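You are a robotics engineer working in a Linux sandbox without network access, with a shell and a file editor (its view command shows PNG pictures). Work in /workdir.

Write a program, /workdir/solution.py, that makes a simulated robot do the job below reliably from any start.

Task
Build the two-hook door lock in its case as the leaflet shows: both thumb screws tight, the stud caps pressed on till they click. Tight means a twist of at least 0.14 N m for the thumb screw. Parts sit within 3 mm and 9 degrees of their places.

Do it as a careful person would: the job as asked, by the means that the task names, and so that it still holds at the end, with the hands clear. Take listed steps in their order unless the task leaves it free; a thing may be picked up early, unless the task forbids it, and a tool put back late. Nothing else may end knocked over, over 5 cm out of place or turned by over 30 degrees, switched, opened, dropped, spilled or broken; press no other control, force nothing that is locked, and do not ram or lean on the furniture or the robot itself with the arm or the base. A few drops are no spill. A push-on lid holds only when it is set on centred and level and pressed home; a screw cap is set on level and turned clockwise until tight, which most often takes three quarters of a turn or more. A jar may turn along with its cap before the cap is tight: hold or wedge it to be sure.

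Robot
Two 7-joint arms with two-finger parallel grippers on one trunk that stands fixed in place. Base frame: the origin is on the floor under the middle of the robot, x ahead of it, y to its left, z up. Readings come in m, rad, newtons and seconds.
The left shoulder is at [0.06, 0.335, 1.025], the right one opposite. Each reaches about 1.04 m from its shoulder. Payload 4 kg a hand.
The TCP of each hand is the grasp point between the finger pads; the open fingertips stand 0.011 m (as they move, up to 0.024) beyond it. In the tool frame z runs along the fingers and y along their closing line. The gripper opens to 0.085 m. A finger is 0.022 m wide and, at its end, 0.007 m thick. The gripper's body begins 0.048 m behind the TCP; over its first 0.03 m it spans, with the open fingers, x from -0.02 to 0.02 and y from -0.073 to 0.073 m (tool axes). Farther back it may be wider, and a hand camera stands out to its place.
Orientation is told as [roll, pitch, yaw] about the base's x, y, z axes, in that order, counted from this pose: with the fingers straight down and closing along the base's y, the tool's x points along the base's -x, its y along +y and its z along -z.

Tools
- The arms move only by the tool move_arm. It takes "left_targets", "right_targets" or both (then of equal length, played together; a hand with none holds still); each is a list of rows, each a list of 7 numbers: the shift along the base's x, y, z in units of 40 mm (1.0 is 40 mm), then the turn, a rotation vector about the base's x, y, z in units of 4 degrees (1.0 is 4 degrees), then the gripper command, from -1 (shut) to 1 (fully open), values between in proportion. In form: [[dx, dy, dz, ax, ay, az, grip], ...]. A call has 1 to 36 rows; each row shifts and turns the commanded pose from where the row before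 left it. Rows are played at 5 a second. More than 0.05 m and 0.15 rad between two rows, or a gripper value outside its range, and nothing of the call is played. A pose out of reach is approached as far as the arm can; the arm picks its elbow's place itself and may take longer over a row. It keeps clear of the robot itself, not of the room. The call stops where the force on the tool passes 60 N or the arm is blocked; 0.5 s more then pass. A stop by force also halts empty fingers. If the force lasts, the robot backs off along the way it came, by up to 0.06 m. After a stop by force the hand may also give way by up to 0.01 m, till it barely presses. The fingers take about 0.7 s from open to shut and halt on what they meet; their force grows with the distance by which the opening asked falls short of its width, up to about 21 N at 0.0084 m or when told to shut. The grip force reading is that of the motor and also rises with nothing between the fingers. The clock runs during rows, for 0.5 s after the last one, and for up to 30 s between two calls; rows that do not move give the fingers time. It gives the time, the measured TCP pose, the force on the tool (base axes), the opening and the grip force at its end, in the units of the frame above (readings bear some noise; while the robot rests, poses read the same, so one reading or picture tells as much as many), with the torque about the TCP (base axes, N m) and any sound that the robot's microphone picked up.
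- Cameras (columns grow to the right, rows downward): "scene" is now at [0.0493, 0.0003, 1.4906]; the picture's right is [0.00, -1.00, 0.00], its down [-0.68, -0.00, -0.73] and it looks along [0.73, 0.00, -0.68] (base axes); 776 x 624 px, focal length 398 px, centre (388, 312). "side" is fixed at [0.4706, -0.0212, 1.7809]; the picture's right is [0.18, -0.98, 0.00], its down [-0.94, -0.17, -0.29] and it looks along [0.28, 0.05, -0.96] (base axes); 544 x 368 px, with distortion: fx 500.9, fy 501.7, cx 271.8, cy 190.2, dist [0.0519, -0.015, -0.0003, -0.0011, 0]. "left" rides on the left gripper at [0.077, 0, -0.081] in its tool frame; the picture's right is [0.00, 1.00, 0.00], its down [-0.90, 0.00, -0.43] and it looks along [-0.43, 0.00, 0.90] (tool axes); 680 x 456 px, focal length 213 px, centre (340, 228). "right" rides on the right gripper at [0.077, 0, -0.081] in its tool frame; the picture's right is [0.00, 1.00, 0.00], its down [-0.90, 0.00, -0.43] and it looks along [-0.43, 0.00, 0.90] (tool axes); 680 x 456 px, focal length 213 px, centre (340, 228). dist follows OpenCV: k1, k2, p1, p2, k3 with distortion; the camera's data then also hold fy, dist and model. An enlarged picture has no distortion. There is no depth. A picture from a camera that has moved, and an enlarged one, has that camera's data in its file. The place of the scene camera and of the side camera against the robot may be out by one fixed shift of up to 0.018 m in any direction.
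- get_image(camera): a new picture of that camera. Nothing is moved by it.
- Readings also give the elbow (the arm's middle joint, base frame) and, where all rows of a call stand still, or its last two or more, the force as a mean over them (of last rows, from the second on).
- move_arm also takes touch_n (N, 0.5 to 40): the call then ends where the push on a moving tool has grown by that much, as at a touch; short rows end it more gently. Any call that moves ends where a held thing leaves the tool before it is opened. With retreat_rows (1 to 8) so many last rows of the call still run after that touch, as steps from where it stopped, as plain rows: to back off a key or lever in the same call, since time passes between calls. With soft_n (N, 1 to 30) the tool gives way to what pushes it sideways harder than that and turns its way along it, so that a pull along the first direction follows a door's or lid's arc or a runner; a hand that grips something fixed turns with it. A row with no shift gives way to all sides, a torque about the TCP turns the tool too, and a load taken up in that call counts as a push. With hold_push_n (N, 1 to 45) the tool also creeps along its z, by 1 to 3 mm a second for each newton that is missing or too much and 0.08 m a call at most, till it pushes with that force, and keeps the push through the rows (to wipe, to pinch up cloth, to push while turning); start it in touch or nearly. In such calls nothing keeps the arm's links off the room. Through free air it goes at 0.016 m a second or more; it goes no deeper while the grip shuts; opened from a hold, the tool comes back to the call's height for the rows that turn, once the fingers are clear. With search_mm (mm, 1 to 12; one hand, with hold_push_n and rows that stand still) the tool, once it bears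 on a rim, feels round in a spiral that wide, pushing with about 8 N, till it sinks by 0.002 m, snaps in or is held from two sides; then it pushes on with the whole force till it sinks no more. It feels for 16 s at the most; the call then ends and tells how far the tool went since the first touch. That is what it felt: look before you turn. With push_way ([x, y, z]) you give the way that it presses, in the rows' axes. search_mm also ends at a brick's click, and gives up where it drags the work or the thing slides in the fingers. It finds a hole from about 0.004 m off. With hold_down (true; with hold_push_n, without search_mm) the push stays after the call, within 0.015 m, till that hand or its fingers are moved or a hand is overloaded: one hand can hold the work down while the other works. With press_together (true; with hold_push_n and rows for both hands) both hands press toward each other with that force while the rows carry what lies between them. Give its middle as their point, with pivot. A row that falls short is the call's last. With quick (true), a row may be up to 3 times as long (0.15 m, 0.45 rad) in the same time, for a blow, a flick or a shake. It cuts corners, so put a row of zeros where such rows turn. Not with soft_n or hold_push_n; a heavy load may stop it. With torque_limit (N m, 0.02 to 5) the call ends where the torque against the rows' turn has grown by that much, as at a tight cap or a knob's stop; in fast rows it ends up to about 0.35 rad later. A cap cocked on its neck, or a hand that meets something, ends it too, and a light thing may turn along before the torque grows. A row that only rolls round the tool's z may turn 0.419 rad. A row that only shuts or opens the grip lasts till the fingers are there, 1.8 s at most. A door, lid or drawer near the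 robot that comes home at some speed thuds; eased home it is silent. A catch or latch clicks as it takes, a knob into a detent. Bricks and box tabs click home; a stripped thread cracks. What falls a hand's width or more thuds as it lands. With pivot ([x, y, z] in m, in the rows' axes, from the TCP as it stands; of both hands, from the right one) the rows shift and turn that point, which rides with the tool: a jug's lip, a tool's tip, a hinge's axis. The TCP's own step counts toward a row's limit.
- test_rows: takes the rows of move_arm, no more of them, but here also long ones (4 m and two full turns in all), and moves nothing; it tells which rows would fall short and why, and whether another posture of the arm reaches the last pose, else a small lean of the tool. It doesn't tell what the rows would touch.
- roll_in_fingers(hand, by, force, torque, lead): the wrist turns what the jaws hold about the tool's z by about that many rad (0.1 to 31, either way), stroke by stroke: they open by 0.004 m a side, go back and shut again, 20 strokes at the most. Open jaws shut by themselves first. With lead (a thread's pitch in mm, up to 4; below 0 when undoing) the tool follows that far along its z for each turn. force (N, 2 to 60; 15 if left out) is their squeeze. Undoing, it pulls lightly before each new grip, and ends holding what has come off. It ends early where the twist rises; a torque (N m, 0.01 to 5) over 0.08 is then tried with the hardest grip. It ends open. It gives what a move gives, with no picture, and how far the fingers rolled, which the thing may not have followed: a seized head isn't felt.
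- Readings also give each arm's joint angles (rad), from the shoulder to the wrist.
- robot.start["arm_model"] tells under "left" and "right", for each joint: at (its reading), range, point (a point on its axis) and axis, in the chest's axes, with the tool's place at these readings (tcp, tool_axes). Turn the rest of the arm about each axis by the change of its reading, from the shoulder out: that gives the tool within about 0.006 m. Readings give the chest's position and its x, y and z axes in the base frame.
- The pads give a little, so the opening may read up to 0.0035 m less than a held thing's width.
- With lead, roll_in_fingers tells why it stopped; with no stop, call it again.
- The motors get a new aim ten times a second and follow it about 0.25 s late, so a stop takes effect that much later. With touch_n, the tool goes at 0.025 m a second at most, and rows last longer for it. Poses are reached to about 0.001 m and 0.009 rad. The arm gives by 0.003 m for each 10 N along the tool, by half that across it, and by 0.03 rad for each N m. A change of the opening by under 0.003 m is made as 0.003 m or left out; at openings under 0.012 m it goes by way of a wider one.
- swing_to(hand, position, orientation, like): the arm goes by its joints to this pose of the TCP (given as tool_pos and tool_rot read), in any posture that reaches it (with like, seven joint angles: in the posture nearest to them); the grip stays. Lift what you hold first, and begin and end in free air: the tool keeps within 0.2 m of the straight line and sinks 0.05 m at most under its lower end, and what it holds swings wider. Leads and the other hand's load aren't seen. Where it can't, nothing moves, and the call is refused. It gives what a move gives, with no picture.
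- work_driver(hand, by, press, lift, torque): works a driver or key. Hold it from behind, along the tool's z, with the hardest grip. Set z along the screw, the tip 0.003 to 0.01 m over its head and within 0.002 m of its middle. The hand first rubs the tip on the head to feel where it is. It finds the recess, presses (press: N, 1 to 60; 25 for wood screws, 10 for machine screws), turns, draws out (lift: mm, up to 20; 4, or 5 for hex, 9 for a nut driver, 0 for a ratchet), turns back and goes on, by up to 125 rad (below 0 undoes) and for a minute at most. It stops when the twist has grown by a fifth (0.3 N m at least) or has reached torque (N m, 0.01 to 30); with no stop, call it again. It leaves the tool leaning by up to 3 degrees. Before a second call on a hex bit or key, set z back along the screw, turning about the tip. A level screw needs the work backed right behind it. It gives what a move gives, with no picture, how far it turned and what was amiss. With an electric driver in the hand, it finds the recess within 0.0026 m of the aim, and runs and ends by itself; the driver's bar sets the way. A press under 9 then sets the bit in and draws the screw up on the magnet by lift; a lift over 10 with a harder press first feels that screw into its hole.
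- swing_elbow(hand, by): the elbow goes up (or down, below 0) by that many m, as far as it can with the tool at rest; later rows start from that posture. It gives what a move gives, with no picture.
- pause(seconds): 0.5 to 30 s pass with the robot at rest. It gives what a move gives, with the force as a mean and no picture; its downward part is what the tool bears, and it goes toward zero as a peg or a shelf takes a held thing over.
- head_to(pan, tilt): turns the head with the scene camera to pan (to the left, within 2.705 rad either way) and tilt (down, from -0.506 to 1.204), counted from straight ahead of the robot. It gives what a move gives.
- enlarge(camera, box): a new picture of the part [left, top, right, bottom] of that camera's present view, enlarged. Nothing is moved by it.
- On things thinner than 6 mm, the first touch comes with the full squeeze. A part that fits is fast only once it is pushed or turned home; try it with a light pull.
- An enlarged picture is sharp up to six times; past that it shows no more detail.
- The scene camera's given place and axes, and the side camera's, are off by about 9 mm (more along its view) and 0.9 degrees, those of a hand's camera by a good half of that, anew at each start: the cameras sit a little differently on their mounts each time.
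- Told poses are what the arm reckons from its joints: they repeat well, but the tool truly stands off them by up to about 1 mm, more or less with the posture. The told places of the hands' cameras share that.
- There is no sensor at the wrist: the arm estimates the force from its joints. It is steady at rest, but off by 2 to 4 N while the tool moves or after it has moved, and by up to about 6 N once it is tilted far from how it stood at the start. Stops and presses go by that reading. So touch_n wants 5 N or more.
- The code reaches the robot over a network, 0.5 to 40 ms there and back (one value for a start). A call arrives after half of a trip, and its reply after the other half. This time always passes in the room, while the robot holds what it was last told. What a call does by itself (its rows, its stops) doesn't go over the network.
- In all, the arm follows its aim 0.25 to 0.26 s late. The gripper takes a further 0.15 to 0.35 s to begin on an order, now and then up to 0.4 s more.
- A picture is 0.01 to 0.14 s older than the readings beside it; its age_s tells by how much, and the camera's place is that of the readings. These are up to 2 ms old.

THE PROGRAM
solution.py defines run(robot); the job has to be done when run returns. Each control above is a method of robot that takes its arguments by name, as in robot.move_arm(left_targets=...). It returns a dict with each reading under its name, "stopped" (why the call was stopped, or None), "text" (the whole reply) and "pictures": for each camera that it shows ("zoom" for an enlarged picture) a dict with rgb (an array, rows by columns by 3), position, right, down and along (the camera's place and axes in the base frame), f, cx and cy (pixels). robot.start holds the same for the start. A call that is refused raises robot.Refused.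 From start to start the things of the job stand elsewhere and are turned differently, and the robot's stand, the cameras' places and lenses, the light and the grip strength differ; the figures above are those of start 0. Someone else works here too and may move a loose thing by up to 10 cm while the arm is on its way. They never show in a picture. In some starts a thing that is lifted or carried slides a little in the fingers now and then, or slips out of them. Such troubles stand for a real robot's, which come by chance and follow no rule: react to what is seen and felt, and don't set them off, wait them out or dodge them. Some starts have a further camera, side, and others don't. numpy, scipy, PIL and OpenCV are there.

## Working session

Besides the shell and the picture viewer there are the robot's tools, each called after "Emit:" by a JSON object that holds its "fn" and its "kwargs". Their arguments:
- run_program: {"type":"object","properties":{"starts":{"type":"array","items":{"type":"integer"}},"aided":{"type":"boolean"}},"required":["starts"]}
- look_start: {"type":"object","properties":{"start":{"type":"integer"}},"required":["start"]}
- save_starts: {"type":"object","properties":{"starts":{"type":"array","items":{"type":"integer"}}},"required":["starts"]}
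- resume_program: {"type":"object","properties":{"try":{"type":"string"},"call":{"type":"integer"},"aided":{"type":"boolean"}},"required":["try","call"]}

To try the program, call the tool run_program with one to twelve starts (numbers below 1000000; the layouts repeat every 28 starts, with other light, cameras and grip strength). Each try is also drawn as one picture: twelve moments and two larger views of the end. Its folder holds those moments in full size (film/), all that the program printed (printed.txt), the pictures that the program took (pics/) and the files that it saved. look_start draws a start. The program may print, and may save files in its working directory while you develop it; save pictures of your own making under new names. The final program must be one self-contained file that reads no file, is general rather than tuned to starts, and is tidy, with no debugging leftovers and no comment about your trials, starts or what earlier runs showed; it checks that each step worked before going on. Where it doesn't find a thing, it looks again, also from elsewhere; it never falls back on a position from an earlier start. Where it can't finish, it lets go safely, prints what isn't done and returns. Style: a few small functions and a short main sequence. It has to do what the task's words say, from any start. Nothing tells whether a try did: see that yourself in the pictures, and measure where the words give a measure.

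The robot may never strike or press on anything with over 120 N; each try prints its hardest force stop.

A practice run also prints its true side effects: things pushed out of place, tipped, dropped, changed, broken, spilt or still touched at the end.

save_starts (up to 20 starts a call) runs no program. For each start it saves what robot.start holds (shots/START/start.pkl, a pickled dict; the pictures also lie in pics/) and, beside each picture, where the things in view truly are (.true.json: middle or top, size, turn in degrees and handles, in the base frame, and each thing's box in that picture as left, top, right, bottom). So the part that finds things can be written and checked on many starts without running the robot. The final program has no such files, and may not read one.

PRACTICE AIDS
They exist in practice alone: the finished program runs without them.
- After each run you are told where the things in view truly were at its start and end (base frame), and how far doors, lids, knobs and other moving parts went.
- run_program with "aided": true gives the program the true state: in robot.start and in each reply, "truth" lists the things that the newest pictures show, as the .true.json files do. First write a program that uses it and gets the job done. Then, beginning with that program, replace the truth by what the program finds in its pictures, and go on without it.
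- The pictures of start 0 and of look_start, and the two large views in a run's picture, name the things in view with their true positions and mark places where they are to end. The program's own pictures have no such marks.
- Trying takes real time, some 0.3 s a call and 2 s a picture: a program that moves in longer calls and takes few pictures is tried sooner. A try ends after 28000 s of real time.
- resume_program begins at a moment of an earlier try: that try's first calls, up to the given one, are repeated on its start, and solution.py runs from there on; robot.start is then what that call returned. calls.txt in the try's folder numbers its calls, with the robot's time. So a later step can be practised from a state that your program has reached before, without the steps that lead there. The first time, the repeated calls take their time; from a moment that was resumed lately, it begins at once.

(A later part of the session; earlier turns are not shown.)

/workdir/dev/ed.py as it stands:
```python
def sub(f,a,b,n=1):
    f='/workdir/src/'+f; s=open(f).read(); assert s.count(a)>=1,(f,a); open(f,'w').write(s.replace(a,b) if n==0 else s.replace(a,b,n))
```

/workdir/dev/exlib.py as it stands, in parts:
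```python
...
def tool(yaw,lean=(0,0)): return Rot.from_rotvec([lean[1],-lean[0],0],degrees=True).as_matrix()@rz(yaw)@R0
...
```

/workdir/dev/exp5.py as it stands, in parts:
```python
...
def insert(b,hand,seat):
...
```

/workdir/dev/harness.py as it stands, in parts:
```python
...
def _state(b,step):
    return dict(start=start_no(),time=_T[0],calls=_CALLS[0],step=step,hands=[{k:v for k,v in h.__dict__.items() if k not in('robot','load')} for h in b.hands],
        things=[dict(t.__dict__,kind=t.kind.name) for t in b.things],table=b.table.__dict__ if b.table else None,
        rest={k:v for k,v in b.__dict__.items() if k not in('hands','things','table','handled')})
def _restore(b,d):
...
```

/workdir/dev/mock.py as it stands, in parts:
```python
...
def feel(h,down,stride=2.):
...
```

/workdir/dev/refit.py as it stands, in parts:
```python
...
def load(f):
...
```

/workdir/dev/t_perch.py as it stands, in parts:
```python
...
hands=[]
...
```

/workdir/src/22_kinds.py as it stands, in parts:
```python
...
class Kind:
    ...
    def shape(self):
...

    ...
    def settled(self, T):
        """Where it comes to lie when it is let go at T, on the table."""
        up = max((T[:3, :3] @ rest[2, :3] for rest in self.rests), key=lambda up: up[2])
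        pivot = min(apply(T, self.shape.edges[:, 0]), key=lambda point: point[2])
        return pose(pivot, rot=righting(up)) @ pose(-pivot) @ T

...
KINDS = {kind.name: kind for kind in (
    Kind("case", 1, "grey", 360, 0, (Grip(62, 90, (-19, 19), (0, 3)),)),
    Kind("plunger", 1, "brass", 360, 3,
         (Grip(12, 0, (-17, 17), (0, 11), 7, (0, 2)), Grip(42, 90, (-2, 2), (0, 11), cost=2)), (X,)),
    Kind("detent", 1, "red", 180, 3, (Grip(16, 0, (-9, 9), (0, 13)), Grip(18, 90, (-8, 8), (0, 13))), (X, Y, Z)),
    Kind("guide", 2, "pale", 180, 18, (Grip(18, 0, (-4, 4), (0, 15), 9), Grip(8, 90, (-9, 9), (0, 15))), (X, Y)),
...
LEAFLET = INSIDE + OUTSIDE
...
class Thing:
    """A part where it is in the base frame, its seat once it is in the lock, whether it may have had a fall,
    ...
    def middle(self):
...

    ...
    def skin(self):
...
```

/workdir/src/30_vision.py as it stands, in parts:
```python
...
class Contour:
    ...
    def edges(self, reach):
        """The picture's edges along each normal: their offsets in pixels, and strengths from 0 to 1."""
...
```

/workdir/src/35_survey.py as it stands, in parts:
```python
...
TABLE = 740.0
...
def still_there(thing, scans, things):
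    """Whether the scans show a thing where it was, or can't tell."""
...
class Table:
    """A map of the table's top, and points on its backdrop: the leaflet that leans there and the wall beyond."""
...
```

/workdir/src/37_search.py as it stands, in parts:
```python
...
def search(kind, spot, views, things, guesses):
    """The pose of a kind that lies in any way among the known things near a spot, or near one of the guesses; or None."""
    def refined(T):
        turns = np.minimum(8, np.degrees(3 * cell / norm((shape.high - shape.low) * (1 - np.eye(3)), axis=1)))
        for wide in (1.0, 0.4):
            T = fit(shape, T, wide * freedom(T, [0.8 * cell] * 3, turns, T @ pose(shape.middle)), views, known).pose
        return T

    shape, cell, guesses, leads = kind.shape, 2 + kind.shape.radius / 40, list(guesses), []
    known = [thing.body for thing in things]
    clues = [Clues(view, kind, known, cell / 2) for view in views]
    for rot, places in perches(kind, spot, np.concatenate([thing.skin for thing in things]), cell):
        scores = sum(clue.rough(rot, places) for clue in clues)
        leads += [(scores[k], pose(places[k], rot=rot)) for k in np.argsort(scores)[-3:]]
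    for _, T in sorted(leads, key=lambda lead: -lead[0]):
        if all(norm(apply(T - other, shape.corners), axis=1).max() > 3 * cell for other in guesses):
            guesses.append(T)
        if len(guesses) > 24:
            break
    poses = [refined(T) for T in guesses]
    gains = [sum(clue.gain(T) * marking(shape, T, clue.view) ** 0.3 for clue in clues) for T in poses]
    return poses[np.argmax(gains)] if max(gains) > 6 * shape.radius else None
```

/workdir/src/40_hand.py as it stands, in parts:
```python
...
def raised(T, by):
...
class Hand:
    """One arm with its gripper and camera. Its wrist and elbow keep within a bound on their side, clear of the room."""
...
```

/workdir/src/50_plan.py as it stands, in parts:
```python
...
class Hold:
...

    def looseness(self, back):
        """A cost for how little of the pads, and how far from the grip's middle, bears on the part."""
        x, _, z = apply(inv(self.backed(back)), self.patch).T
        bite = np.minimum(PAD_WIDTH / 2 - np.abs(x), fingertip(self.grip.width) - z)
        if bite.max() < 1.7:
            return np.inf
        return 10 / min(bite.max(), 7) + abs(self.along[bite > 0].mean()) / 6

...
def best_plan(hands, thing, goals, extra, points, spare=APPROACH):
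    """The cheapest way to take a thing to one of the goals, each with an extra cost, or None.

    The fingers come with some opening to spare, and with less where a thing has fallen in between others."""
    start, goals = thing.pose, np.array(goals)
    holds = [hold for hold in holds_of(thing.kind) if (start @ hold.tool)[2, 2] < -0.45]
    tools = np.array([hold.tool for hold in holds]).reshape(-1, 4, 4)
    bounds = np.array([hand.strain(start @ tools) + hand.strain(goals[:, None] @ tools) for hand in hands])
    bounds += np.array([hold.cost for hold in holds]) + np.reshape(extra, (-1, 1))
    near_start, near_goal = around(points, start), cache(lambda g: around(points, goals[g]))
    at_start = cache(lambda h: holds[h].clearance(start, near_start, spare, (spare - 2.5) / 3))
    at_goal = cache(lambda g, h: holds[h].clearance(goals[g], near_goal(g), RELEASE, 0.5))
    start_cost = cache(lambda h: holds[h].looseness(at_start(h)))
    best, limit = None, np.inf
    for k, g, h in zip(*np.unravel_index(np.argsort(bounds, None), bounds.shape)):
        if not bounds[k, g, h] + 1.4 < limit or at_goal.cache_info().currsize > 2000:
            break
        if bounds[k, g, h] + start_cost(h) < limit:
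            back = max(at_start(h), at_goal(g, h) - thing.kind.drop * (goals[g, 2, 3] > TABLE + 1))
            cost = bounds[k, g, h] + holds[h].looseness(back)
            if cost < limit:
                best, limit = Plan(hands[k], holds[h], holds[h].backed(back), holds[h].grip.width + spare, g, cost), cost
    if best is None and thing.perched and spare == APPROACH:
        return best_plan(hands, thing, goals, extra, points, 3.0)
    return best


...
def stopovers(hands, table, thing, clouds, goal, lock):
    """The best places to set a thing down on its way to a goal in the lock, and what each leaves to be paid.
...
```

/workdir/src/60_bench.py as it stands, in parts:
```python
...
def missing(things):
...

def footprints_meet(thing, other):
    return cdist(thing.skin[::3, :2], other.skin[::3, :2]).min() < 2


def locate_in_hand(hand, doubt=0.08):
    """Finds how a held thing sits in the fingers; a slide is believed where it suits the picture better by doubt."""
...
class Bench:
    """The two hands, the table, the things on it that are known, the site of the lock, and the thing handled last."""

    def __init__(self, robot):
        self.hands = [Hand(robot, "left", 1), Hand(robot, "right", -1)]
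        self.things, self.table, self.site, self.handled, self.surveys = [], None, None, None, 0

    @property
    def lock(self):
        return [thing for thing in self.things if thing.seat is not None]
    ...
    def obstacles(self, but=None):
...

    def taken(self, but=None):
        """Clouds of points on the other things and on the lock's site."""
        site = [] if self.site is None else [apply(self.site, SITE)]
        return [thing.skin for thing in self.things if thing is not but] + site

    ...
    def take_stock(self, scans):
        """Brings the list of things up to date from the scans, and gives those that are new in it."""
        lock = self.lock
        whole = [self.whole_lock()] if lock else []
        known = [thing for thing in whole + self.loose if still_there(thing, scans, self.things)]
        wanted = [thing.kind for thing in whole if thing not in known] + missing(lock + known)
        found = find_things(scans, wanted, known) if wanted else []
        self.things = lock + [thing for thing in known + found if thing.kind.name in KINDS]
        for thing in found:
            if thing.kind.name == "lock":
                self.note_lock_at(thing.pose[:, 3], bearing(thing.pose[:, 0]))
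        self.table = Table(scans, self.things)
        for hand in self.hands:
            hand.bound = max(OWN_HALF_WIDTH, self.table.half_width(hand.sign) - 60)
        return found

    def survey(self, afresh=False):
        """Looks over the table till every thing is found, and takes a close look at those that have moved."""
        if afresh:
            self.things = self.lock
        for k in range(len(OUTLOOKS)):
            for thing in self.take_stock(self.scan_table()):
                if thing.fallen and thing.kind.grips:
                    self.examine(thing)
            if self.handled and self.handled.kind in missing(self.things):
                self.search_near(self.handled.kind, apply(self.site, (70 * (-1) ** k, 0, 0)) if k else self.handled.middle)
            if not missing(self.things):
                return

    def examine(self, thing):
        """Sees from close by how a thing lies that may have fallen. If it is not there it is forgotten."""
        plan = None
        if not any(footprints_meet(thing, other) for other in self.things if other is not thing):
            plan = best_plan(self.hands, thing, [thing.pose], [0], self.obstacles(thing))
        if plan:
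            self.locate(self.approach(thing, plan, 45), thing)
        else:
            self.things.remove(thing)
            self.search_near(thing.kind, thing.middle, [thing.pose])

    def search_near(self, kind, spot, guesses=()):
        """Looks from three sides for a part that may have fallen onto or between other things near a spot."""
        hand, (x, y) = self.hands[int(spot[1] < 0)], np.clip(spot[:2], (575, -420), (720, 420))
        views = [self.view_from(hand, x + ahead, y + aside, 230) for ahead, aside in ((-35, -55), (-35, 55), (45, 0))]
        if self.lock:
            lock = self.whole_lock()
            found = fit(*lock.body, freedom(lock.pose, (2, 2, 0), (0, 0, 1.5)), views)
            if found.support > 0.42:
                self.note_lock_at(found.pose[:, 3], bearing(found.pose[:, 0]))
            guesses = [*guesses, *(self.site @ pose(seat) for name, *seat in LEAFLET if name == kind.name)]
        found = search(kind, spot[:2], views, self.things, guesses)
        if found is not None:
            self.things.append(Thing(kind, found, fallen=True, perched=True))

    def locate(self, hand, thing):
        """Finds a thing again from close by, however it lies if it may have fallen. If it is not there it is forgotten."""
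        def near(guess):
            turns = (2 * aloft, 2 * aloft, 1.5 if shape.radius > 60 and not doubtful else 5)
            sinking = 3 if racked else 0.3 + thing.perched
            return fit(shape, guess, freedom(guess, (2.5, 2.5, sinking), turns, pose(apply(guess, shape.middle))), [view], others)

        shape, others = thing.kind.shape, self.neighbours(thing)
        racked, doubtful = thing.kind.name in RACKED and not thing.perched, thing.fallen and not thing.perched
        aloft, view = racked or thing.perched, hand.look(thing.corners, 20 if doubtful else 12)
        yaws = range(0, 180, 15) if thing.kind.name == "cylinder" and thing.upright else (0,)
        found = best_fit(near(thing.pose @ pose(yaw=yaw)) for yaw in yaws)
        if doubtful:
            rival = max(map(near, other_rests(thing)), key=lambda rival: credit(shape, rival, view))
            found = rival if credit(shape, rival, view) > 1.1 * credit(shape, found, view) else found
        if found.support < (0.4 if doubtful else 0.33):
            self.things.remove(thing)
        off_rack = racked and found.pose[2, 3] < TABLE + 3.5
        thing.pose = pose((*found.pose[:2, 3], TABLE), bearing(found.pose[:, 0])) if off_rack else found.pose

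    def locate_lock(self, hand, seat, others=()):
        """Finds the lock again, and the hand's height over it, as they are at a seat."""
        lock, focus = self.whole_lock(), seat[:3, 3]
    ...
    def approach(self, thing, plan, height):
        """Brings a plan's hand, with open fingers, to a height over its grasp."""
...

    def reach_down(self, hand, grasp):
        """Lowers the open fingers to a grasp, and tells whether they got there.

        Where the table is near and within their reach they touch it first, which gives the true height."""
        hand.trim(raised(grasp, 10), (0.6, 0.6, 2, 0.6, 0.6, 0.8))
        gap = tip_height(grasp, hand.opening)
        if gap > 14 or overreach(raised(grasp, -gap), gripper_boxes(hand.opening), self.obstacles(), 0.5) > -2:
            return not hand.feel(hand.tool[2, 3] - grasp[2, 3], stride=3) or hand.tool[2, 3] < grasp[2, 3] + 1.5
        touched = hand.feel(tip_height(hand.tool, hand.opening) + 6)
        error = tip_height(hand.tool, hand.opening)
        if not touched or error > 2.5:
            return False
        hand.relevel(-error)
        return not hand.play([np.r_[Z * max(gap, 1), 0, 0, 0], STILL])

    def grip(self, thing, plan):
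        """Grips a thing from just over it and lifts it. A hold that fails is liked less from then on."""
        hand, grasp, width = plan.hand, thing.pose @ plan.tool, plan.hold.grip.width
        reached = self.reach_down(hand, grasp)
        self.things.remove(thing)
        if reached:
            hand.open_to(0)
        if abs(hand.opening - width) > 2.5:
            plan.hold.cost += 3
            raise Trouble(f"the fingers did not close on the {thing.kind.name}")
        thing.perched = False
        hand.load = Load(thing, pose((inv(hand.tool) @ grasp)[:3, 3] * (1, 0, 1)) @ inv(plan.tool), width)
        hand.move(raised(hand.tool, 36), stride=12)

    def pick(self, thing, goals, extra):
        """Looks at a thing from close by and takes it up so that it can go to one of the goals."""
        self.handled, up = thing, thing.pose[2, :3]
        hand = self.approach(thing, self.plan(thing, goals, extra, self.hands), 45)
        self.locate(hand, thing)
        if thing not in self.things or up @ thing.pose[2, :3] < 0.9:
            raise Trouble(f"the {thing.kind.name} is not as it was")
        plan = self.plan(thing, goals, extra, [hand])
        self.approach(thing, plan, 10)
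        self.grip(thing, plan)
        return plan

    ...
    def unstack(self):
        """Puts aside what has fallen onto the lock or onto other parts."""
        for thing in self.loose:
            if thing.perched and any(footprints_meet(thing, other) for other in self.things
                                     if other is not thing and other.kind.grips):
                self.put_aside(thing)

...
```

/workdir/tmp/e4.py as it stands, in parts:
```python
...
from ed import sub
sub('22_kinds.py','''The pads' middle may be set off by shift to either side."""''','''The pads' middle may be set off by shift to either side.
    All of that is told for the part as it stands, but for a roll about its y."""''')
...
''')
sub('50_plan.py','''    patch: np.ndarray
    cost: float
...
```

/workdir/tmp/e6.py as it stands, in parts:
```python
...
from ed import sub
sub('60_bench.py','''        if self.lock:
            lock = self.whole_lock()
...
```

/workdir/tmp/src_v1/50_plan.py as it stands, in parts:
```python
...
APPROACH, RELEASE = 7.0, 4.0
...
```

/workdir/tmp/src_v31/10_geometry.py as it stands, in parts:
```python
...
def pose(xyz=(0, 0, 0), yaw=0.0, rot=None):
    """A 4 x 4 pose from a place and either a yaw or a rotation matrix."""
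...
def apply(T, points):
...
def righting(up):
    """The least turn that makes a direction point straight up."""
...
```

```bash
cd /workdir && cp -r src tmp/src_v32 && cat dev/ed.py && python - <<'EOF'
import sys; sys.path.insert(0,'dev')
from ed import sub
B='60_bench.py'
sub(B,'''    """The two hands, the table, the things on it that are known, the site of the lock, and the thing handled last."""''',
'''    """The two hands, the table, the known things on it, the site of the lock, and of each kind the one handled last."""''')
sub(B,"self.things, self.table, self.site, self.handled, self.surveys = [], None, None, None, 0","self.things, self.table, self.site, self.handled, self.surveys = [], None, None, {}, 0")
sub(B,"known = [thing for thing in whole + self.loose if still_there(thing, scans, self.things)]","known = [thing for thing in whole + self.loose if thing.perched or still_there(thing, scans, self.things)]")
sub(B,'''            if thing.kind.name == "lock":
''','''            if thing.kind.name == "lock" and norm(thing.pose[:, 3] - self.site[:, 3]) < 120:
''')
sub(B,'''            if self.handled and self.handled.kind in missing(self.things):
                self.search_near(self.handled.kind, apply(self.site, (70 * (-1) ** k, 0, 0)) if k else self.handled.middle)
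''','''            for kind, thing in self.handled.items():
                if kind in missing(self.things):
                    self.search_near(kind, apply(self.site, (70 * (-1) ** k, 0, 0)) if k else thing.middle)
''')
sub(B,'''        if plan:
            self.locate(self.approach(thing, plan, 45), thing)
        else:
            self.things.remove(thing)
''','''        if not plan or self.locate(self.approach(thing, plan, 45), thing) < 0.5:
            self.things.remove(thing)
''')
sub(B,'''        if found is not None:
            self.things.append(Thing(kind, found, fallen=True, perched=True))
''','''        if found is not None:
            lying = kind.settled(raised(found, TABLE - apply(found, kind.shape.edges[:, 0])[:, 2].min()))
            perched = norm(apply(found - lying, kind.shape.corners), axis=1).max() > 2.5 + kind.shape.radius / 100
            self.things.append(Thing(kind, found if perched else lying, fallen=True, perched=perched))
''')
sub(B,'''        """Finds a thing again from close by, however it lies if it may have fallen. If it is not there it is forgotten."""''',
'''        """Finds a thing again from close by, however it lies if it may have fallen, and tells how well that fits."""''')
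sub(B,'''        if found.support < (0.4 if doubtful else 0.33):
            self.things.remove(thing)
''','')
sub(B,'''if off_rack else found.pose

''','''if off_rack else found.pose
        return found.support

''')
sub(B,"self.handled, up = thing, thing.pose[2, :3]","self.handled[thing.kind], up = thing, thing.pose[2, :3]")
sub(B,'''        self.locate(hand, thing)
        if thing not in self.things or up @ thing.pose[2, :3] < 0.9:
''','''        if self.locate(hand, thing) < 0.2:
            self.things.remove(thing)
        if thing not in self.things or up @ thing.pose[2, :3] < 0.9:
''')
sub(B,"hand.opening) + 6)","hand.opening) + 9)")
sub('37_search.py',"max(gains) > 6 * shape.radius","max(gains) > 11 * shape.radius")
P='50_plan.py'
sub(P,'''    def looseness(self, back):
        """A cost for how little of the pads, and how far from the grip's middle, bears on the part."""''','''    def looseness(self, back, unsure=0.0):
        """A cost for how little of the pads surely bears on the part, and how far from the grip's middle."""''')
sub(P,"10 / min(bite.max(), 7)","10 / np.clip(bite.max() - unsure, 0.6, 7)")
sub(P,"holds[h].looseness(back)\n","holds[h].looseness(back, 2.0 * thing.perched)\n")
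EOF
sed -n 40,70p src/40_hand.py; sed -n 140,200p src/40_hand.py
```

```text
def sub(f,a,b,n=1):
    f='/workdir/src/'+f; s=open(f).read(); assert s.count(a)>=1,(f,a); open(f,'w').write(s.replace(a,b) if n==0 else s.replace(a,b,n))
    """One arm with its gripper and camera. Its wrist and elbow keep within a bound on their side, clear of the room."""

    def __init__(self, robot, side, sign):
        self.robot, self.side, self.sign = robot, side, sign
        self.shoulder = 1000 * np.array(robot.start["chest position"]) + (60, 335 * sign, 0)
        self.home, self.bound = tool_pose(500, OWN_HALF_WIDTH * sign, 1000, 180), OWN_HALF_WIDTH
        self.asked, self.level, self.load, self.heard = FULLY_OPEN, 0.0, None, ""
        self.read(robot.start)

    def read(self, reply):
        rot = Rotation.from_euler("xyz", reply[self.side + "_tool_rot"]).as_matrix() @ DOWN
        self.tool = raised(pose(1000 * np.array(reply[self.side + "_tool_pos"]), rot=rot), self.level)
        self.opening, self.joints = 1000 * reply[self.side + "_opening"], np.degrees(reply[self.side + "_joint angles"])
        self.elbow = 1000 * np.array(reply[self.side + "_elbow"])
        self.heard += str(reply.get("heard", ""))
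        if self.load:
            self.load.thing.pose = self.tool @ self.load.held

    def call(self, control, **arguments):
        """Calls one of the robot's controls and takes in this hand's readings."""
        try:
            reply = getattr(self.robot, control)(**arguments)
        except self.robot.Refused as refusal:
            raise Trouble(f"{control} was refused: {refusal}") from refusal
        self.read(reply)
        if "left the tool" in (reply["stopped"] or ""):
            load, self.load, reply["stopped"] = self.load, None, None
            if load:
                raise Trouble(f"the {load.thing.kind.name} slipped out of the fingers")
        return reply

                here, start = there, end
        return steps

    def play(self, steps, **options):
        """Plays nudges of the tool as rows, and tells whether they were stopped."""
        rows = [[*map(float, step / ROW_UNITS), 2 * self.asked / FULLY_OPEN - 1] for step in steps]
        return any(self.call("move_arm", **{self.side + "_targets": rows[k:k + 36]}, **options)["stopped"]
                   for k in range(0, len(rows), 36))

    def move(self, *goals, stride=38.0):
        """Goes through free air by way of the goals and comes to rest. Turns drag the elbow out, so it is watched."""
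        for route in (goals, goals[-1:], goals[-1:]):
            steps = np.array(self.steps(*route, stride=stride) + [STILL] * 2)
            turned = np.cumsum(norm(steps[:, 3:], axis=1))
            for stretch in np.split(steps, np.flatnonzero(np.diff(turned // 16)) + 1):
                stopped = self.play(stretch)
                if stopped or turned[-1] > 4:
                    self.tuck_elbow()
                if stopped:
                    raise Trouble(f"the {self.side} arm was stopped")
            if np.all(np.abs(offset(self.tool, self.within_reach(goals[-1]))) < 4):
                return
        raise Trouble(f"the {self.side} hand did not get to where it was sent")

    def feel(self, down, stride=2.0):
        """Goes slowly down by up to some way, and tells whether something was touched."""
        count = int(abs(down) / stride) + 1
        return self.play([np.r_[-Z * down / count, 0, 0, 0]] * count, touch_n=6.0)

    def press(self, force):
        self.play([STILL] * 5, hold_push_n=force, push_way=[0, 0, -1])

    def trim(self, goal, within):
        """Settles on a goal nearby. The arm ignores very short steps, so it makes those as a step out and one back."""
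        least = np.array([2, 2, 2, 1.3, 1.3, 1.3])
        for _ in range(5):
            miss = offset(goal, self.tool)
            wrong = np.abs(miss) > within
            if not wrong.any():
                return
            change = wrong * (miss - 0.4 * np.clip(miss, -0.7, 0.7))
            out = np.where(np.abs(change) < least, -np.sign(change) * least, 0)
            if self.play([out, change - out, STILL, STILL]):
                raise Trouble(f"the {self.side} hand was stopped")

    def open_to(self, opening):
        self.asked = float(np.clip(opening, 0, FULLY_OPEN))
        self.play([STILL] * 3)

    def let_go(self):
        """Opens a grip a little and lifts off the work."""
        self.load = None
        if not self.asked:
            self.open_to(self.opening + RELEASE + 0.5)
        clear = self.tool @ pose((0, 0, -20))
        self.move(clear, raised(clear, 25), stride=12)

    def picture(self, box=None):
        if box is None:
            return self.robot.get_image(camera=self.side)["pictures"][self.side]
        return self.robot.enlarge(camera=self.side, box=[int(v) for v in box])["pictures"]["zoom"]
```

```bash
cd /workdir && python - <<'EOF'
import sys; sys.path.insert(0,'dev')
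from ed import sub
B='60_bench.py'
sub(B,'''def footprints_meet(thing, other):
    return cdist(thing.skin[::3, :2], other.skin[::3, :2]).min() < 2


''','')
sub(B,'''    def taken(self, but=None):''','''    def overlapping(self, thing):
        """The other things that reach over or under a thing."""
        return [other for other in self.things
                if other is not thing and cdist(thing.skin[::3, :2], other.skin[::3, :2]).min() < 2]

    def taken(self, but=None):''')
sub(B,'''        plan = None
        if not any(footprints_meet(thing, other) for other in self.things if other is not thing):
            plan = best_plan(self.hands, thing, [thing.pose], [0], self.obstacles(thing))
''','''        plan = not self.overlapping(thing) and best_plan(self.hands, thing, [thing.pose], [0], self.obstacles(thing))
''')
sub(B,'''            lying = kind.settled(raised(found, TABLE - apply(found, kind.shape.edges[:, 0])[:, 2].min()))
            perched = norm(apply(found - lying, kind.shape.corners), axis=1).max() > 2.5 + kind.shape.radius / 100
            self.things.append(Thing(kind, found if perched else lying, fallen=True, perched=perched))
''','''            thing = Thing(kind, kind.settled(raised(found, TABLE - apply(found, kind.shape.skin)[:, 2].min())), fallen=True)
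            if self.overlapping(thing) or norm(apply(found, kind.shape.corners) - thing.corners, axis=1).max() > 4:
                thing.pose, thing.perched = found, True
            self.things.append(thing)
''')
sub(B,'''            if thing.perched and any(footprints_meet(thing, other) for other in self.things
                                     if other is not thing and other.kind.grips):
''','''            if thing.perched and any(other.kind.grips for other in self.overlapping(thing)):
''')
sub(B,'''    def reach_down(self, hand, grasp):
        """Lowers the open fingers to a grasp, and tells whether they got there.
''','''    def reach_down(self, hand, grasp, deeper=0.0):
        """Lowers the open fingers to a grasp, and deeper if they can, and tells whether they got there.
''')
sub(B,"not hand.feel(hand.tool[2, 3] - grasp[2, 3], stride=3)","not hand.feel(hand.tool[2, 3] - grasp[2, 3] + deeper, stride=3)")
sub(B,"reached = self.reach_down(hand, grasp)","reached = self.reach_down(hand, grasp, 2.0 * thing.perched)")
EOF
cat dev/t_perch.py | head -40; cat src/25_gripper.py; sed -n 1,30p dev/mock.py
```

```text
import sys; sys.path.insert(0,'/workdir/dev')
from refit import *
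import lib
d=pickle.load(open('/workdir/runs/023_start19/ck_0107.pkl' if 0 else sorted(glob.glob('/workdir/runs/023_start19/ck_*.pkl'))[4],'rb'))
hands=[]
for x in d['hands']: h=Hand.__new__(Hand); h.__dict__.update(x); h.load=None; hands.append(h)
site=pose((590,20,TABLE),90); rng=np.random.default_rng(0)
def stage(k): return [Thing(KINDS['case'],site)]+[Thing(KINDS[n],site@pose((x,y,12 if n=='screw' and k>11 else z))) for n,x,y,z in LEAFLET[:k]]
def samples(kind,things,n):
    f=f'/workdir/tmp/perch_{kind.name}_{len(things)}.pkl'
    if not os.path.exists(f):
        out=[]
        for rot,places in perches(kind,site[:2,3],np.concatenate([t.skin for t in things]),2+kind.shape.radius/40):
            c=apply(inv(site),places+rot@kind.shape.centroid); low=places[:,2]+(kind.shape.edges[:,0]@rot[2]).min()
            keep=(np.abs(c[:,0])<105)&(np.abs(c[:,1])<29); up=max(rot[2]@r[2,:3] for r in kind.rests)
            out+=[(pose(p,rot=rot),cc[2],cc[0],cc[1]) for p,cc in zip(places[keep],c[keep]) if rng.random()<.05]
        # of some near-by poses the lowest one
        xy=np.array([o[2:] for o in out]); z=np.array([o[1] for o in out]); S=[]
        for i in rng.choice(len(out),200):
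            near=np.flatnonzero(norm(xy-xy[i],axis=1)<4); near=rng.choice(near,6); S.append(out[near[z[near].argmin()]][0])
        pickle.dump(S,open(f,'wb'))
    return pickle.load(open(f,'rb'))[:n]
if __name__=='__main__':
  for k,(name,*_) in enumerate(LEAFLET):
    if sys.argv[1:] and str(k) not in sys.argv[1:]: continue
    t0=time.time(); things=stage(k); kind=KINDS[name]; pts=np.concatenate([t.skin for t in things]); S=samples(kind,things,100); t1=time.time()
    P=[best_plan(hands,Thing(kind,T,perched=True),[T],[0],pts) for T in S]
    print(k,name,f'{np.mean([p is not None for p in P]):.2f}','median cost',np.round(np.median([p.cost for p in P if p] or [0]),1),f'{t1-t0:.0f}s {time.time()-t1:.0f}s',flush=True)
# ---------------------------------------------------------------- the gripper, in its tool frame

FULLY_OPEN = 85.2
PAD_WIDTH, PAD_LENGTH, PAD_THICKNESS = 22.0, 37.5, 7.3


def fingertip(opening):
    """How far the fingertips stand beyond the TCP."""
    return np.sqrt(57.49 ** 2 - (opening / 2 - 5.7) ** 2) - 33.08


def gripper_boxes(narrow, wide=None):
    """(low, high) corners of boxes round the hand while its opening goes from narrow to wide."""
    inner, outer, tip = narrow / 2, (narrow if wide is None else wide) / 2, fingertip(narrow)
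    finger = np.array([[(-11, inner, tip - PAD_LENGTH), (11, outer + PAD_THICKNESS, tip)],
                       [(-11, inner, tip - 45), (11, outer + 13.3, tip - 6)],
                       [(-20, inner, -85), (20, outer + 32, tip - 37)]])
    body = [[(-22, -73, -85), (22, 73, -48)], [(-45, -60, -330), (45, 60, -78)], [(52, -24, -115), (104, 24, -52)],
            [(-62, -24, -155), (-35, 24, -95)], [(0, -48, -215), (100, 48, -150)]]
    return np.concatenate([finger, np.sort(finger * (1, -1, 1), axis=1), body])


def open_fingers_shape():
    """The open pads and the palm, on which a hand's camera is gauged."""
    tip = fingertip(FULLY_OPEN)
    pad = mirrored([(11, tip - PAD_LENGTH)] + [(6.28, tip - 4.72) + 4.72 * heading(a) for a in (0, 22.5, 45, 67.5, 90)])
    palm = mirrored([(15.16, -55), (15.16, -49.27), (7.79, -49.27), (0, -51.34)])[:, ::-1]
    layers = [sorted((inner * s, outer * s)) for s in BOTH for inner, outer in ((42.76, 44.33), (44.33, 49.4))]
    return Shape(*(Solid(pad, *layer, along="y") for layer in layers), Solid(palm, 8.47, 11.47, along="x"))


OPEN_FINGERS = open_fingers_shape()
KNUCKLES = np.array([[(-15, 47, -50), (15, 62, -29)], [(-15, -62, -50), (15, -47, -29)], [(-15, 36, -60), (15, 62, -38)],
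                     [(-15, -62, -60), (15, -36, -38)], [(-20, -25, -75), (12.5, 25, -54.5)]])
import sys; sys.path.insert(0,'/workdir/dev')
for f in sorted(__import__('glob').glob('/workdir/src/*.py')): exec(compile(open(f).read(),f,'exec'))
import pickle,time
np.set_printoptions(suppress=True,linewidth=200,precision=1)
FOUND=pickle.load(open('/workdir/dev/found.pkl','rb')); MOUNT=pickle.load(open('/workdir/dev/mounts.pkl','rb'))
G={}
class Fake:
    class Refused(Exception): pass
    def __init__(s):
        s.T={'left':tool_pose(431,160,1064,0),'right':tool_pose(500,-200,1013,0)}; s.o={'left':85.2,'right':85.2}; s.t=0; s.start=s.reply(); s.start['chest position']=[0,0,1.025]; s.hits=set()
    def reply(s,**k):
        r=dict(stopped=None); r.update(k)
        for side,T in s.T.items():
            r[side+'_tool_pos']=T[:3,3]/1e3; r[side+'_tool_rot']=Rotation.from_matrix(T[:3,:3]@DOWN).as_euler('xyz'); r[side+'_opening']=s.o[side]/1e3; r[side+'_joint angles']=[0]*7; r[side+'_elbow']=[.3,0,1.3]
        return r
    def check(s,side):
        b=G['bench']; h=b.hands[side=='right']; T=s.T[side]
        if not b.table or T[2,3]>TABLE+330: return
        for name,p in [(t.kind.name,t.skin) for t in b.things if norm(t.middle[:2]-T[:2,3])<300]+[('leaflet',b.table.backdrop)]:
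            q=apply(inv(T),p)
            for i,(lo,hi) in enumerate(gripper_boxes(s.o[side])):
                if np.all((q>lo+.3)&(q<hi-.3),1).any(): s.hits.add((name,i))
            if h.load and name!='leaflet':
                sh=h.load.thing.kind.shape; c=np.round((apply(inv(T@h.load.held),p)-sh.corner)/VOXEL).astype(int); c=c[np.all((c>=0)&(c<sh.core.shape),1)]
                if len(c) and sh.core[c[:,0],c[:,1],c[:,2]].sum()>3: s.hits.add((name,h.load.thing.kind.name))
        if tip_height(T,s.o[side])<-.3: s.hits.add(('table',0))
    def move_arm(s,left_targets=None,right_targets=None,**k):
        side='left' if left_targets else 'right'; rows=left_targets or right_targets; assert len(rows)<=36
        for r in rows:
            st=np.array(r[:6])*ROW_UNITS; assert norm(st[:3])<=50 and norm(st[3:])<=8.6,st; assert -1<=r[6]<=1
```

```bash
cd /workdir && python - <<'EOF'
import sys; sys.path.insert(0,'dev')
from ed import sub
B='60_bench.py'
sub(B,'''Thing(kind, kind.settled(raised(found, TABLE - apply(found, kind.shape.skin)[:, 2].min())), fallen=True)''','''Thing(kind, kind.settled(found), fallen=True)''')
sub('22_kinds.py','''"""Where it comes to lie when it is let go at T, on the table."""''','''"""Where it comes to lie on the table when it is let go at T."""''')
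sub('22_kinds.py',"return pose(pivot, rot=righting(up))","return pose((*pivot[:2], TABLE), rot=righting(up))")
EOF
(time python dev/t_perch.py 0 1 2 3 4 5 6 7 8 > tmp/perch_a.txt) 2>&1 | grep real & (python dev/t_perch.py 9 10 11 12 13 14 15 16 17 18 > tmp/perch_b.txt); wait; cat tmp/perch_a.txt tmp/perch_b.txt
```

```text
real	0m51.732s
0 plunger 0.93 median cost 5.3 0s 5s
1 detent 1.00 median cost 3.5 0s 5s
2 guide 0.89 median cost 7.2 0s 11s
3 guide 0.90 median cost 6.2 0s 12s
4 hub 0.87 median cost 4.1 0s 5s
5 hook 0.95 median cost 5.6 0s 4s
6 hook 0.97 median cost 6.0 0s 4s
7 bar 0.95 median cost 5.0 0s 3s
8 faceplate 1.00 median cost 8.7 0s 1s
9 cover 1.00 median cost 3.7 1s 3s
10 screw 0.96 median cost 3.0 0s 6s
11 screw 0.96 median cost 3.8 2s 7s
12 backplate 0.95 median cost 3.9 0s 2s
13 spindle 0.85 median cost 3.5 0s 4s
14 lever 1.00 median cost 4.5 0s 3s
15 cylinder 1.00 median cost 3.1 0s 5s
16 handle 1.00 median cost 16.2 0s 3s
17 cap 0.98 median cost 3.9 0s 11s
18 cap 0.95 median cost 4.2 1s 16s
```

```bash
cd /workdir && python - <<'EOF'
import sys; sys.path.insert(0,'dev')
from ed import sub
P='50_plan.py'
sub(P,"(spare - 2.5) / 3))\n","(spare - 2.5) / 3) - (spare < APPROACH))\n")
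sub(P,"The fingers come with some opening to spare, and with less where a thing has fallen in between others.","The fingers come with some room to spare, and with less where a thing has fallen in between others.")
EOF
cat > dev/t_q.py <<'EOF'
import sys; sys.path.insert(0,'/workdir/dev')
from refit import *
for f in sys.argv[1:]:
    d=pickle.load(open(f,'rb')); hands=[]
    if d['found'] is None: continue
    for x in d['state']['hands']: h=Hand.__new__(Hand); h.__dict__.update(x); h.load=None; hands.append(h)
    things=[Thing(**dict(t,kind=KINDS[t['kind']])) for t in d['state']['things']]
    t=Thing(KINDS[d['kind']],d['found'],perched=True,fallen=True); pts=np.concatenate([t.skin for t in things])
    p=best_plan(hands,t,[t.pose],[0],pts)
    print(f[5:],d['kind'],p and (p.hand.side,p.hold.grip.width,round(p.opening-p.hold.grip.width),round(p.cost,1),(t.pose@p.tool)[:3,2].round(2)))
EOF
python dev/t_q.py runs/024_*/q*.pkl; python dev/t_perch.py 2 4 7 13
```

```text
024_start1/q008.pkl plunger ('right', 12, 7, np.float64(2.1), array([ 0.02, -0.06, -1.  ]))
024_start1/q017.pkl detent ('left', 18, 7, np.float64(1.7), array([ 0.01, -0.05, -1.  ]))
024_start1/q028.pkl guide ('left', 8, 7, np.float64(4.7), array([ 0.01, -0.01, -1.  ]))
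024_start1/q039.pkl guide ('right', 18, 7, np.float64(4.4), array([ 0.38, -0.03, -0.93]))
024_start1/q040.pkl guide ('left', 18, 7, np.float64(19.1), array([ 0.15, -0.2 , -0.97]))
024_start1/q042.pkl hub ('left', 34.8, 7, np.float64(8.3), array([ 0.31, -0.05, -0.95]))
024_start1/q046.pkl hub ('left', 23.8, 7, np.float64(3.0), array([-0.13,  0.01, -0.99]))
024_start3/q006.pkl hub ('left', 5, 7, np.float64(10.4), array([ 0.  , -0.01, -1.  ]))
024_start3/q029.pkl spindle ('left', 8, 7, np.float64(2.4), array([ 0.01, -0.03, -1.  ]))
024_start3/q048.pkl cylinder ('right', 17, 7, np.float64(1.5), array([-0.  ,  0.01, -1.  ]))
024_start6/q028.pkl bar None
024_start6/q032.pkl faceplate ('right', 4, 7, np.float64(4.3), array([-0.15, -0.01, -0.99]))
024_start6/q034.pkl bar None
024_start6/q043.pkl cover ('right', 58, 7, np.float64(4.3), array([-0.19, -0.01, -0.98]))
024_start6/q046.pkl cover ('right', 58, 7, np.float64(6.0), array([-0.19, -0.01, -0.98]))
024_start6/q048.pkl bar ('left', 13, 3, np.float64(20.9), array([ 0.16, -0.17, -0.97]))
024_start6/q050.pkl cover ('right', 6, 7, np.float64(9.6), array([-0.02,  0.02, -1.  ]))
024_start8/q004.pkl cover ('left', 6, 7, np.float64(10.6), array([ 0.17,  0.03, -0.99]))
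024_start8/q008.pkl cover ('right', 58, 7, np.float64(2.7), array([ 0.19, -0.03, -0.98]))
2 guide 0.89 median cost 7.2 0s 12s
4 hub 0.88 median cost 4.1 0s 5s
7 bar 0.95 median cost 5.0 0s 3s
13 spindle 0.85 median cost 3.5 0s 5s
```

```bash
cd /workdir && python - <<'EOF'
import sys; sys.path.insert(0,'dev')
from ed import sub
P='50_plan.py'
sub(P,"(spare - 2.5) / 3) - (spare < APPROACH))\n","(spare - 2.5) / 3))\n")
EOF
awk '$1+0>=995 && $1+0<=1075' runs/024_start1/log.txt | cut -c1-220 | head -30; echo; awk '$1+0>=1095 && $1+0<=1180' runs/024_start6/log.txt | cut -c1-220 | head -20; echo;  awk '$1+0>=315 && $1+0<=400' runs/024_start8/log.txt | cut -c1-220 | head -20
```

```text
999s c593 o40 SEARCH guide [543.  34.] found (array([552.8,  51.1, 747.6]), array([-0.06, -1.  ,  0.07]), -157) 27s
999s c594 o40 TRUTH searched [([552.0, 51.0, 747.0], 23.0, 90), ([526.0, 19.0, 751.0], 89.0, 0)]
999s c594 o40 PICK guide [549.8  58.4 747. ] [ -18.   109.9 -116.4]
999s c594 o40 TROUBLE no hand can take the guide there
999s c594 o40 RESULT guide False
999s c594 o40 STEP 8 fit_part hub
999s c594 o40 PICK hub [721.7  97.7 740. ] [  -0.    -0.  -178.8]
1033s c596 o41    fit locate hub 0.80 [-1.4  0.4  0.2  0.   0.  -0.1]
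1039s c600 o41    reach True level 0.0->-0.1 gap 5.3 off [ 0.1 -0.1  0.1 -0.2 -0.3  0. ]
1042s c602 o41   picked left 34.8 open 34.8 cost 3.4 stance [716.  92. 804. 181.   0.   0.] goal [555.   50.9 743. ] [ 0.   0.  89.8]
1053s c607 o41 TRUTH dropped [([536.0, 37.0, 758.0], 62.0, 19)]
1053s c607 o41 TROUBLE staged drop

1098s c685 o43 SEARCH cover [ 689. -181.] found (array([ 692.6, -203.8,  784.3]), array([-0.03, -0.19,  0.98]), -80) 28s
1098s c686 o43 TRUTH searched [([692.0, -205.0, 782.0], -80.0, 11)]
1098s c686 o43 PICK cover [ 689.9 -203.8  770.6] [ -8.    9.  -79.2]
1137s c690 o44    fit locate cover 0.74 [ 0.2 -0.3  0.4  0.  -0.7  0. ]
1152s c694 o44    reach True level 0.0->0.0 gap 25.8 off [-0.6 -0.1  0.3 -0.1  0.  -0.1]
1155s c695 o44 TROUBLE the fingers did not close on the cover
1179s c713 o44    tuck left [ 204.  395. 1415.]

318s c202 o8 SEARCH cover [ 654. -140.] found (array([ 656.1, -133.3,  780. ]), array([ 0.04, -0.19,  0.98]), 69) 29s
318s c203 o8 TRUTH searched [([655.0, -133.0, 779.0], 69.0, 11)]
318s c203 o8 PICK cover [ 658.8 -133.8  766.3] [-8.4 -8.7 68.8]
356s c207 o9    fit locate cover 0.86 [-0.3  0.3 -0.2  0.2  0.4  0.1]
373s c213 o9    reach True level 0.0->0.0 gap 20.5 off [ 0.5  0.2 -0.6 -0.1  0.2  0.1]
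375s c214 o9 TROUBLE the fingers did not close on the cover
```

```bash
cd /workdir && ls runs/024_start8 | head -8; ls runs/024_start8/film runs/024_start8/pics | head -30; sed -n 208,218p runs/024_start8/calls.txt | cut -c1-250; awk '$1+0>=375' runs/024_start8/log.txt | cut -c1-200 | grep -v tuck | head -40
```

```text
calls.txt
ck_0000.pkl
ck_0032.pkl
ck_0056.pkl
ck_0074.pkl
ck_0250.pkl
ck_0328.pkl
ck_0404.pkl
runs/024_start8/film:
00_0s.png
01_27s.png
02_66s.png
03_104s.png
04_141s.png
05_226s.png
06_282s.png
07_455s.png
08_574s.png
09_723s.png
10_1004s.png
11_1072s.png

runs/024_start8/pics:
000_left.json
000_left.png
000_right.json
000_right.png
000_scene.json
000_scene.png
000_side.json
000_side.png
016_left.json
016_left.png
017_zoom.json
017_zoom.png
018_zoom.json
018_zoom.png
019_zoom.json
208 357.6 s move_arm
209 367.3 s swing_to
210 369.0 s move_arm
211 370.3 s move_arm
212 371.6 s move_arm
213 372.9 s move_arm
214 375.2 s move_arm
215 377.1 s move_arm
216 379.0 s move_arm
217 380.1 s move_arm
218 381.4 s move_arm
375s c214 o9 TROUBLE the fingers did not close on the cover
406s c242 o9 SURVEY wanted ['lock', 'cover'] found [('cover', '[ 651.  -143.7  740.2] [-0.7 -6.5 69.2]'), ('lock', '[450.4 -78.  740. ] [ -0.  -0. -90.]')]
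436s c246 o10    fit locate cover 0.39 [ 0.  -5.1  4.2  0.9  0.3  0.3] | 0.43 [ 1.2 -2.7 -2.6 -3.2  5.9  0.2]
436s c246 o10 PICK cover [ 652.2 -146.5  740. ] [ 0.   0.  69.4]
440s c249 o11    fit locate cover 0.38 [ 4.3 -1.1  1.6  0.1 -1.6 -0.2] | 0.39 [   4.8    0.4    2.5    2.7    2.9 -179.8]
440s c249 o11 TROUBLE the cover is not as it was
440s c249 o11 RESULT cover False
444s c250 o11 STEP 5 fit_part screw
444s c250 o11 TROUBLE the cover was not found
475s c283 o11 SURVEY wanted ['lock'] found []
475s c283 o11 TROUBLE the cover was not found
503s c305 o11 TROUBLE the cover was not found
520s c328 o11 SURVEY wanted ['lock'] found [('lock', '[ 670.9 -130.5  740. ] [ 0.  0. 80.]')]
520s c328 o11 TROUBLE the cover was not found
520s c328 o11 RESULT screw False
520s c328 o11 STEP 6 fit_part screw
520s c328 o11 TROUBLE the cover was not found
558s c358 o11 SURVEY wanted ['lock'] found []
558s c358 o11 TROUBLE the cover was not found
587s c381 o11 SURVEY wanted ['lock'] found [('lock', '[ 670.7 -130.5  740. ] [ 0.  0. 80.]')]
587s c381 o11 TROUBLE the cover was not found
615s c404 o11 SURVEY wanted ['lock'] found [('lock', '[ 670.4 -131.   740. ] [ 0.  0. 80.]')]
615s c404 o11 TROUBLE the cover was not found
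615s c404 o11 RESULT screw False
615s c404 o11 STEP 7 fit_part backplate
615s c404 o11 TROUBLE the cover was not found
653s c434 o11 SURVEY wanted ['lock'] found []
653s c434 o11 TROUBLE the cover was not found
683s c457 o11 SURVEY wanted ['lock'] found [('lock', '[ 670.7 -130.3  740. ] [ 0.  0. 80.]')]
683s c457 o11 TROUBLE the cover was not found
710s c480 o11 SURVEY wanted ['lock'] found [('lock', '[ 670.9 -130.3  740. ] [ 0.   0.  80.1]')]
710s c480 o11 TROUBLE the cover was not found
710s c480 o11 RESULT backplate False
710s c480 o11 STEP 8 fit_part cylinder
710s c480 o11 TROUBLE the backplate was not found
747s c511 o11 SURVEY wanted ['lock'] found []
747s c511 o11 TROUBLE the backplate was not found
775s c534 o11 SURVEY wanted ['lock'] found [('lock', '[ 670.8 -130.6  740. ] [ 0.  0. 80.]')]
775s c534 o11 TROUBLE the backplate was not found
800s c557 o11 SURVEY wanted ['lock'] found [('lock', '[ 670.9 -130.6  740. ] [ 0.  0. 80.]')]
```

```bash
cd /workdir && grep -n "cover" src/20_parts.py | head; sed -n '/"cover"/,+4p' src/20_parts.py; python mont.py tmp/m.png 2 1 runs/024_start8/o009.jpg runs/024_start6/o044.jpg
```

```text
61:def cover_shape():
90:    "cover": cover_shape(), "backplate": backplate_shape(), "handle": handle_shape(), "lever": lever_shape(),
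    "cover": cover_shape(), "backplate": backplate_shape(), "handle": handle_shape(), "lever": lever_shape(),
    "plunger": Shape(Solid(mirrored([(2, -21), (5.9, -15), (5.7, 21)]), 0, 11)),
    "detent": Shape(block(-8, 8, -9, 9, 0, 13.2, top=BEVEL, foot=(0.5, 0.5)), bore(3.6, 0, 0, 13, 13.2)),
    "guide": Shape(block(-9, 9, -4, 4, 0, 15.8, top=(0.5, 0.5), foot=(0.5, 0.5))),
    "bar": Shape(block(-70, 70, -6.5, 6.5, 0, 6, r=4.5, top=BEVEL), *(bore(3.35, x, 0, 0, 6) for x in (-58, 0, 58))),
```

View /workdir/tmp/m.png

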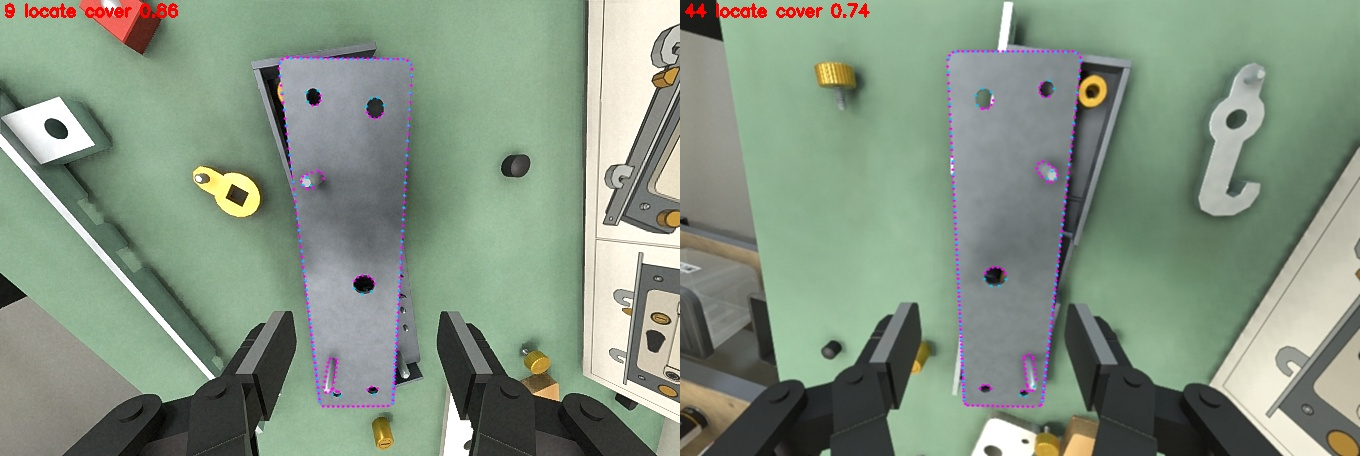

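```bash
cd /workdir && sed -n 40,80p src/20_parts.py; ls runs/024_start8/*.png runs/024_start8/*.txt; cat runs/024_start8/printed.txt | head
```

```text
    claw = [(-6, -38), (-2.9, -44), (4.1, -47), (13, -46), (19, -41), (21, -34), (20, -29.1), (14.1, -29.1),
            (13, -35), (10, -37), (6, -35)]
    return Shape(Solid(list(boss) + claw, 0, 9, top=BEVEL), bore(4.5, 0, 0, 0, 9), pin(2.5, 0, 17, 9, 17))


def hub_shape():
    disc = [(2, -11.8), (5.8, -10.5), (9, -7.9), (11.1, -4.4), (11.9, -0.5), (11.4, 3.4), (9.7, 6.9), (7, 9.5)]
    return Shape(Solid(mirrored(disc + CRANK), 0, 9, top=BEVEL), block(-4.65, 4.65, -4.65, 4.65, 0, 9, hole=True),
                 pin(2.5, 0, 17, 9, 17))


def faceplate_shape():
    outline = [(125, 0), (125, 18), (-125, 18), (-125, 0)]
    for x, height in ((-58, 10), (-29, 12), (58, 10)):
        outline += [(x - 7, 0), (x - 7, height), (x + 7, height), (x + 7, 0)]
    solids = [Solid(outline, -20, -16, along="y")]
    for s in BOTH:
        solids += [block(82 * s, 102 * s, -16, 10, 0, 12), bore(4.05, 92 * s, 0, 0, 12)]
    return Shape(*solids)


def cover_shape():
    solids = [block(-110, 110, -29, 29, 0, 3, r=4, top=BEVEL), bore(6.5, 0, -7, 0, 3)]
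    for s in BOTH:
        solids += [bore(3.3, 96 * s, 15, 0, 3), bore(4.1, 92 * s, -13, 0, 3), pin(3, 62 * s, 16, 3, 28, (3, 1))]
    return Shape(*solids)


def backplate_shape():
    return Shape(block(-76, 76, -24, 24, 0, 9, r=9, top=(0.5, 0.5)), bore(6.5, 0, -10, 0, 9), bore(9, -32, -8, 0, 9),
                 bore(3.55, -62, 13, 0, 9), bore(3.55, 62, 13, 0, 9))


def handle_shape():
    arch = mirrored([(34, 41.8), (42, 38.2), (46, 30), (47, 0), (36.3, 0), (34, 25), (29.2, 29.6)])
    foot = mirrored([(7.2, 44.3), (9, 54), (9, 62), (7.8, 66.5), (4.5, 69.8), (0, 71)])[:, ::-1]
    solids = [Solid(arch, -7, 7, top=(1, 1), foot=(1, 1), along="y")]
    for s in BOTH:
        solids += [Solid(foot * (s, 1), 0, 8, top=(0.5, 0.5)), bore(3.55, 62 * s, 0, 0, 8)]
    return Shape(*solids)

runs/024_start8/calls.txt
runs/024_start8/film.png
runs/024_start8/log.txt
runs/024_start8/printed.txt
Trouble: the cover is not as it was.
Trouble: staged drop.
Trouble: the fingers did not close on the cover.
Trouble: the cover is not as it was.
Trouble: the cover was not found.
Trouble: the cover was not found.
Trouble: the cover was not found.
Trouble: the cover was not found.
Trouble: the cover was not found.
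Trouble: the cover was not found.
```

```bash
cd /workdir && python - <<'EOF'
import sys; sys.path.insert(0,'dev')
from ed import sub
P='50_plan.py'
sub(P,'''        return 10 / np.clip(bite.max() - unsure, 0.6, 7) + abs(self.along[bite > 0].mean()) / 6
''','''        shallowness = 10 / np.clip(bite.max() - unsure, 0.6, 7) + 15 * unsure / np.ptp(self.grip.heights)
        return shallowness + abs(self.along[bite > 0].mean()) / 6
''')
sub('../dev/harness.py',"if k not in('hands','things','table','handled')","if k not in('hands','things','table','handled')")
EOF
cat > dev/t_q2.py <<'EOF'
import sys; sys.path.insert(0,'/workdir/dev')
from refit import *
def bench_of(d):
    b=Bench.__new__(Bench); b.hands=[]; b.handled={}
    for x in d['hands']: h=Hand.__new__(Hand); h.__dict__.update(x); h.load=None; b.hands.append(h)
    b.things=[Thing(**dict(t,kind=KINDS[t['kind']])) for t in d['things']]
    b.table=Table.__new__(Table); b.table.__dict__.update(d['table']); b.__dict__.update(d['rest']); return b
if __name__=='__main__':
  for f in sys.argv[1:]:
    d=pickle.load(open(f,'rb'))
    if d['found'] is None: continue
    b=bench_of(d['state']); t=Thing(KINDS[d['kind']],d['found'],perched=True,fallen=True); b.things.append(t)
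    seat=next(pose(s) for n,*s in LEAFLET if n==t.kind.name); t0=time.time()
    spots,extra=b.stopovers(t,b.site@seat); p=best_plan(b.hands,t,spots,extra,b.obstacles(t))
    print(f[5:],d['kind'],np.isfinite(extra).sum(),p and (p.hand.side,p.hold.grip.width,round(p.opening-p.hold.grip.width),round(p.cost,1),(t.pose@p.tool)[:3,2].round(2)),f'{time.time()-t0:.0f}s')
EOF
python dev/t_q2.py runs/024_start1/q0{28,40,42}.pkl runs/024_start6/q0{28,43,46}.pkl runs/024_start8/q008.pkl
```

```text
024_start1/q028.pkl guide 200 ('left', 8, 7, np.float64(12.3), array([ 0.15,  0.47, -0.87])) 6s
024_start1/q040.pkl guide 0 None 4s
024_start1/q042.pkl hub 200 ('left', 34.8, 7, np.float64(14.5), array([ 0.31, -0.05, -0.95])) 3s
024_start6/q028.pkl bar 200 None 0s
024_start6/q043.pkl cover 104 ('right', 58, 7, np.float64(33.4), array([-0.19, -0.01, -0.98])) 1s
024_start6/q046.pkl cover 115 ('right', 58, 7, np.float64(34.3), array([-0.19, -0.01, -0.98])) 1s
024_start8/q008.pkl cover 4 ('right', 6, 7, np.float64(20.4), array([ 0.19, -0.03, -0.98])) 1s
```

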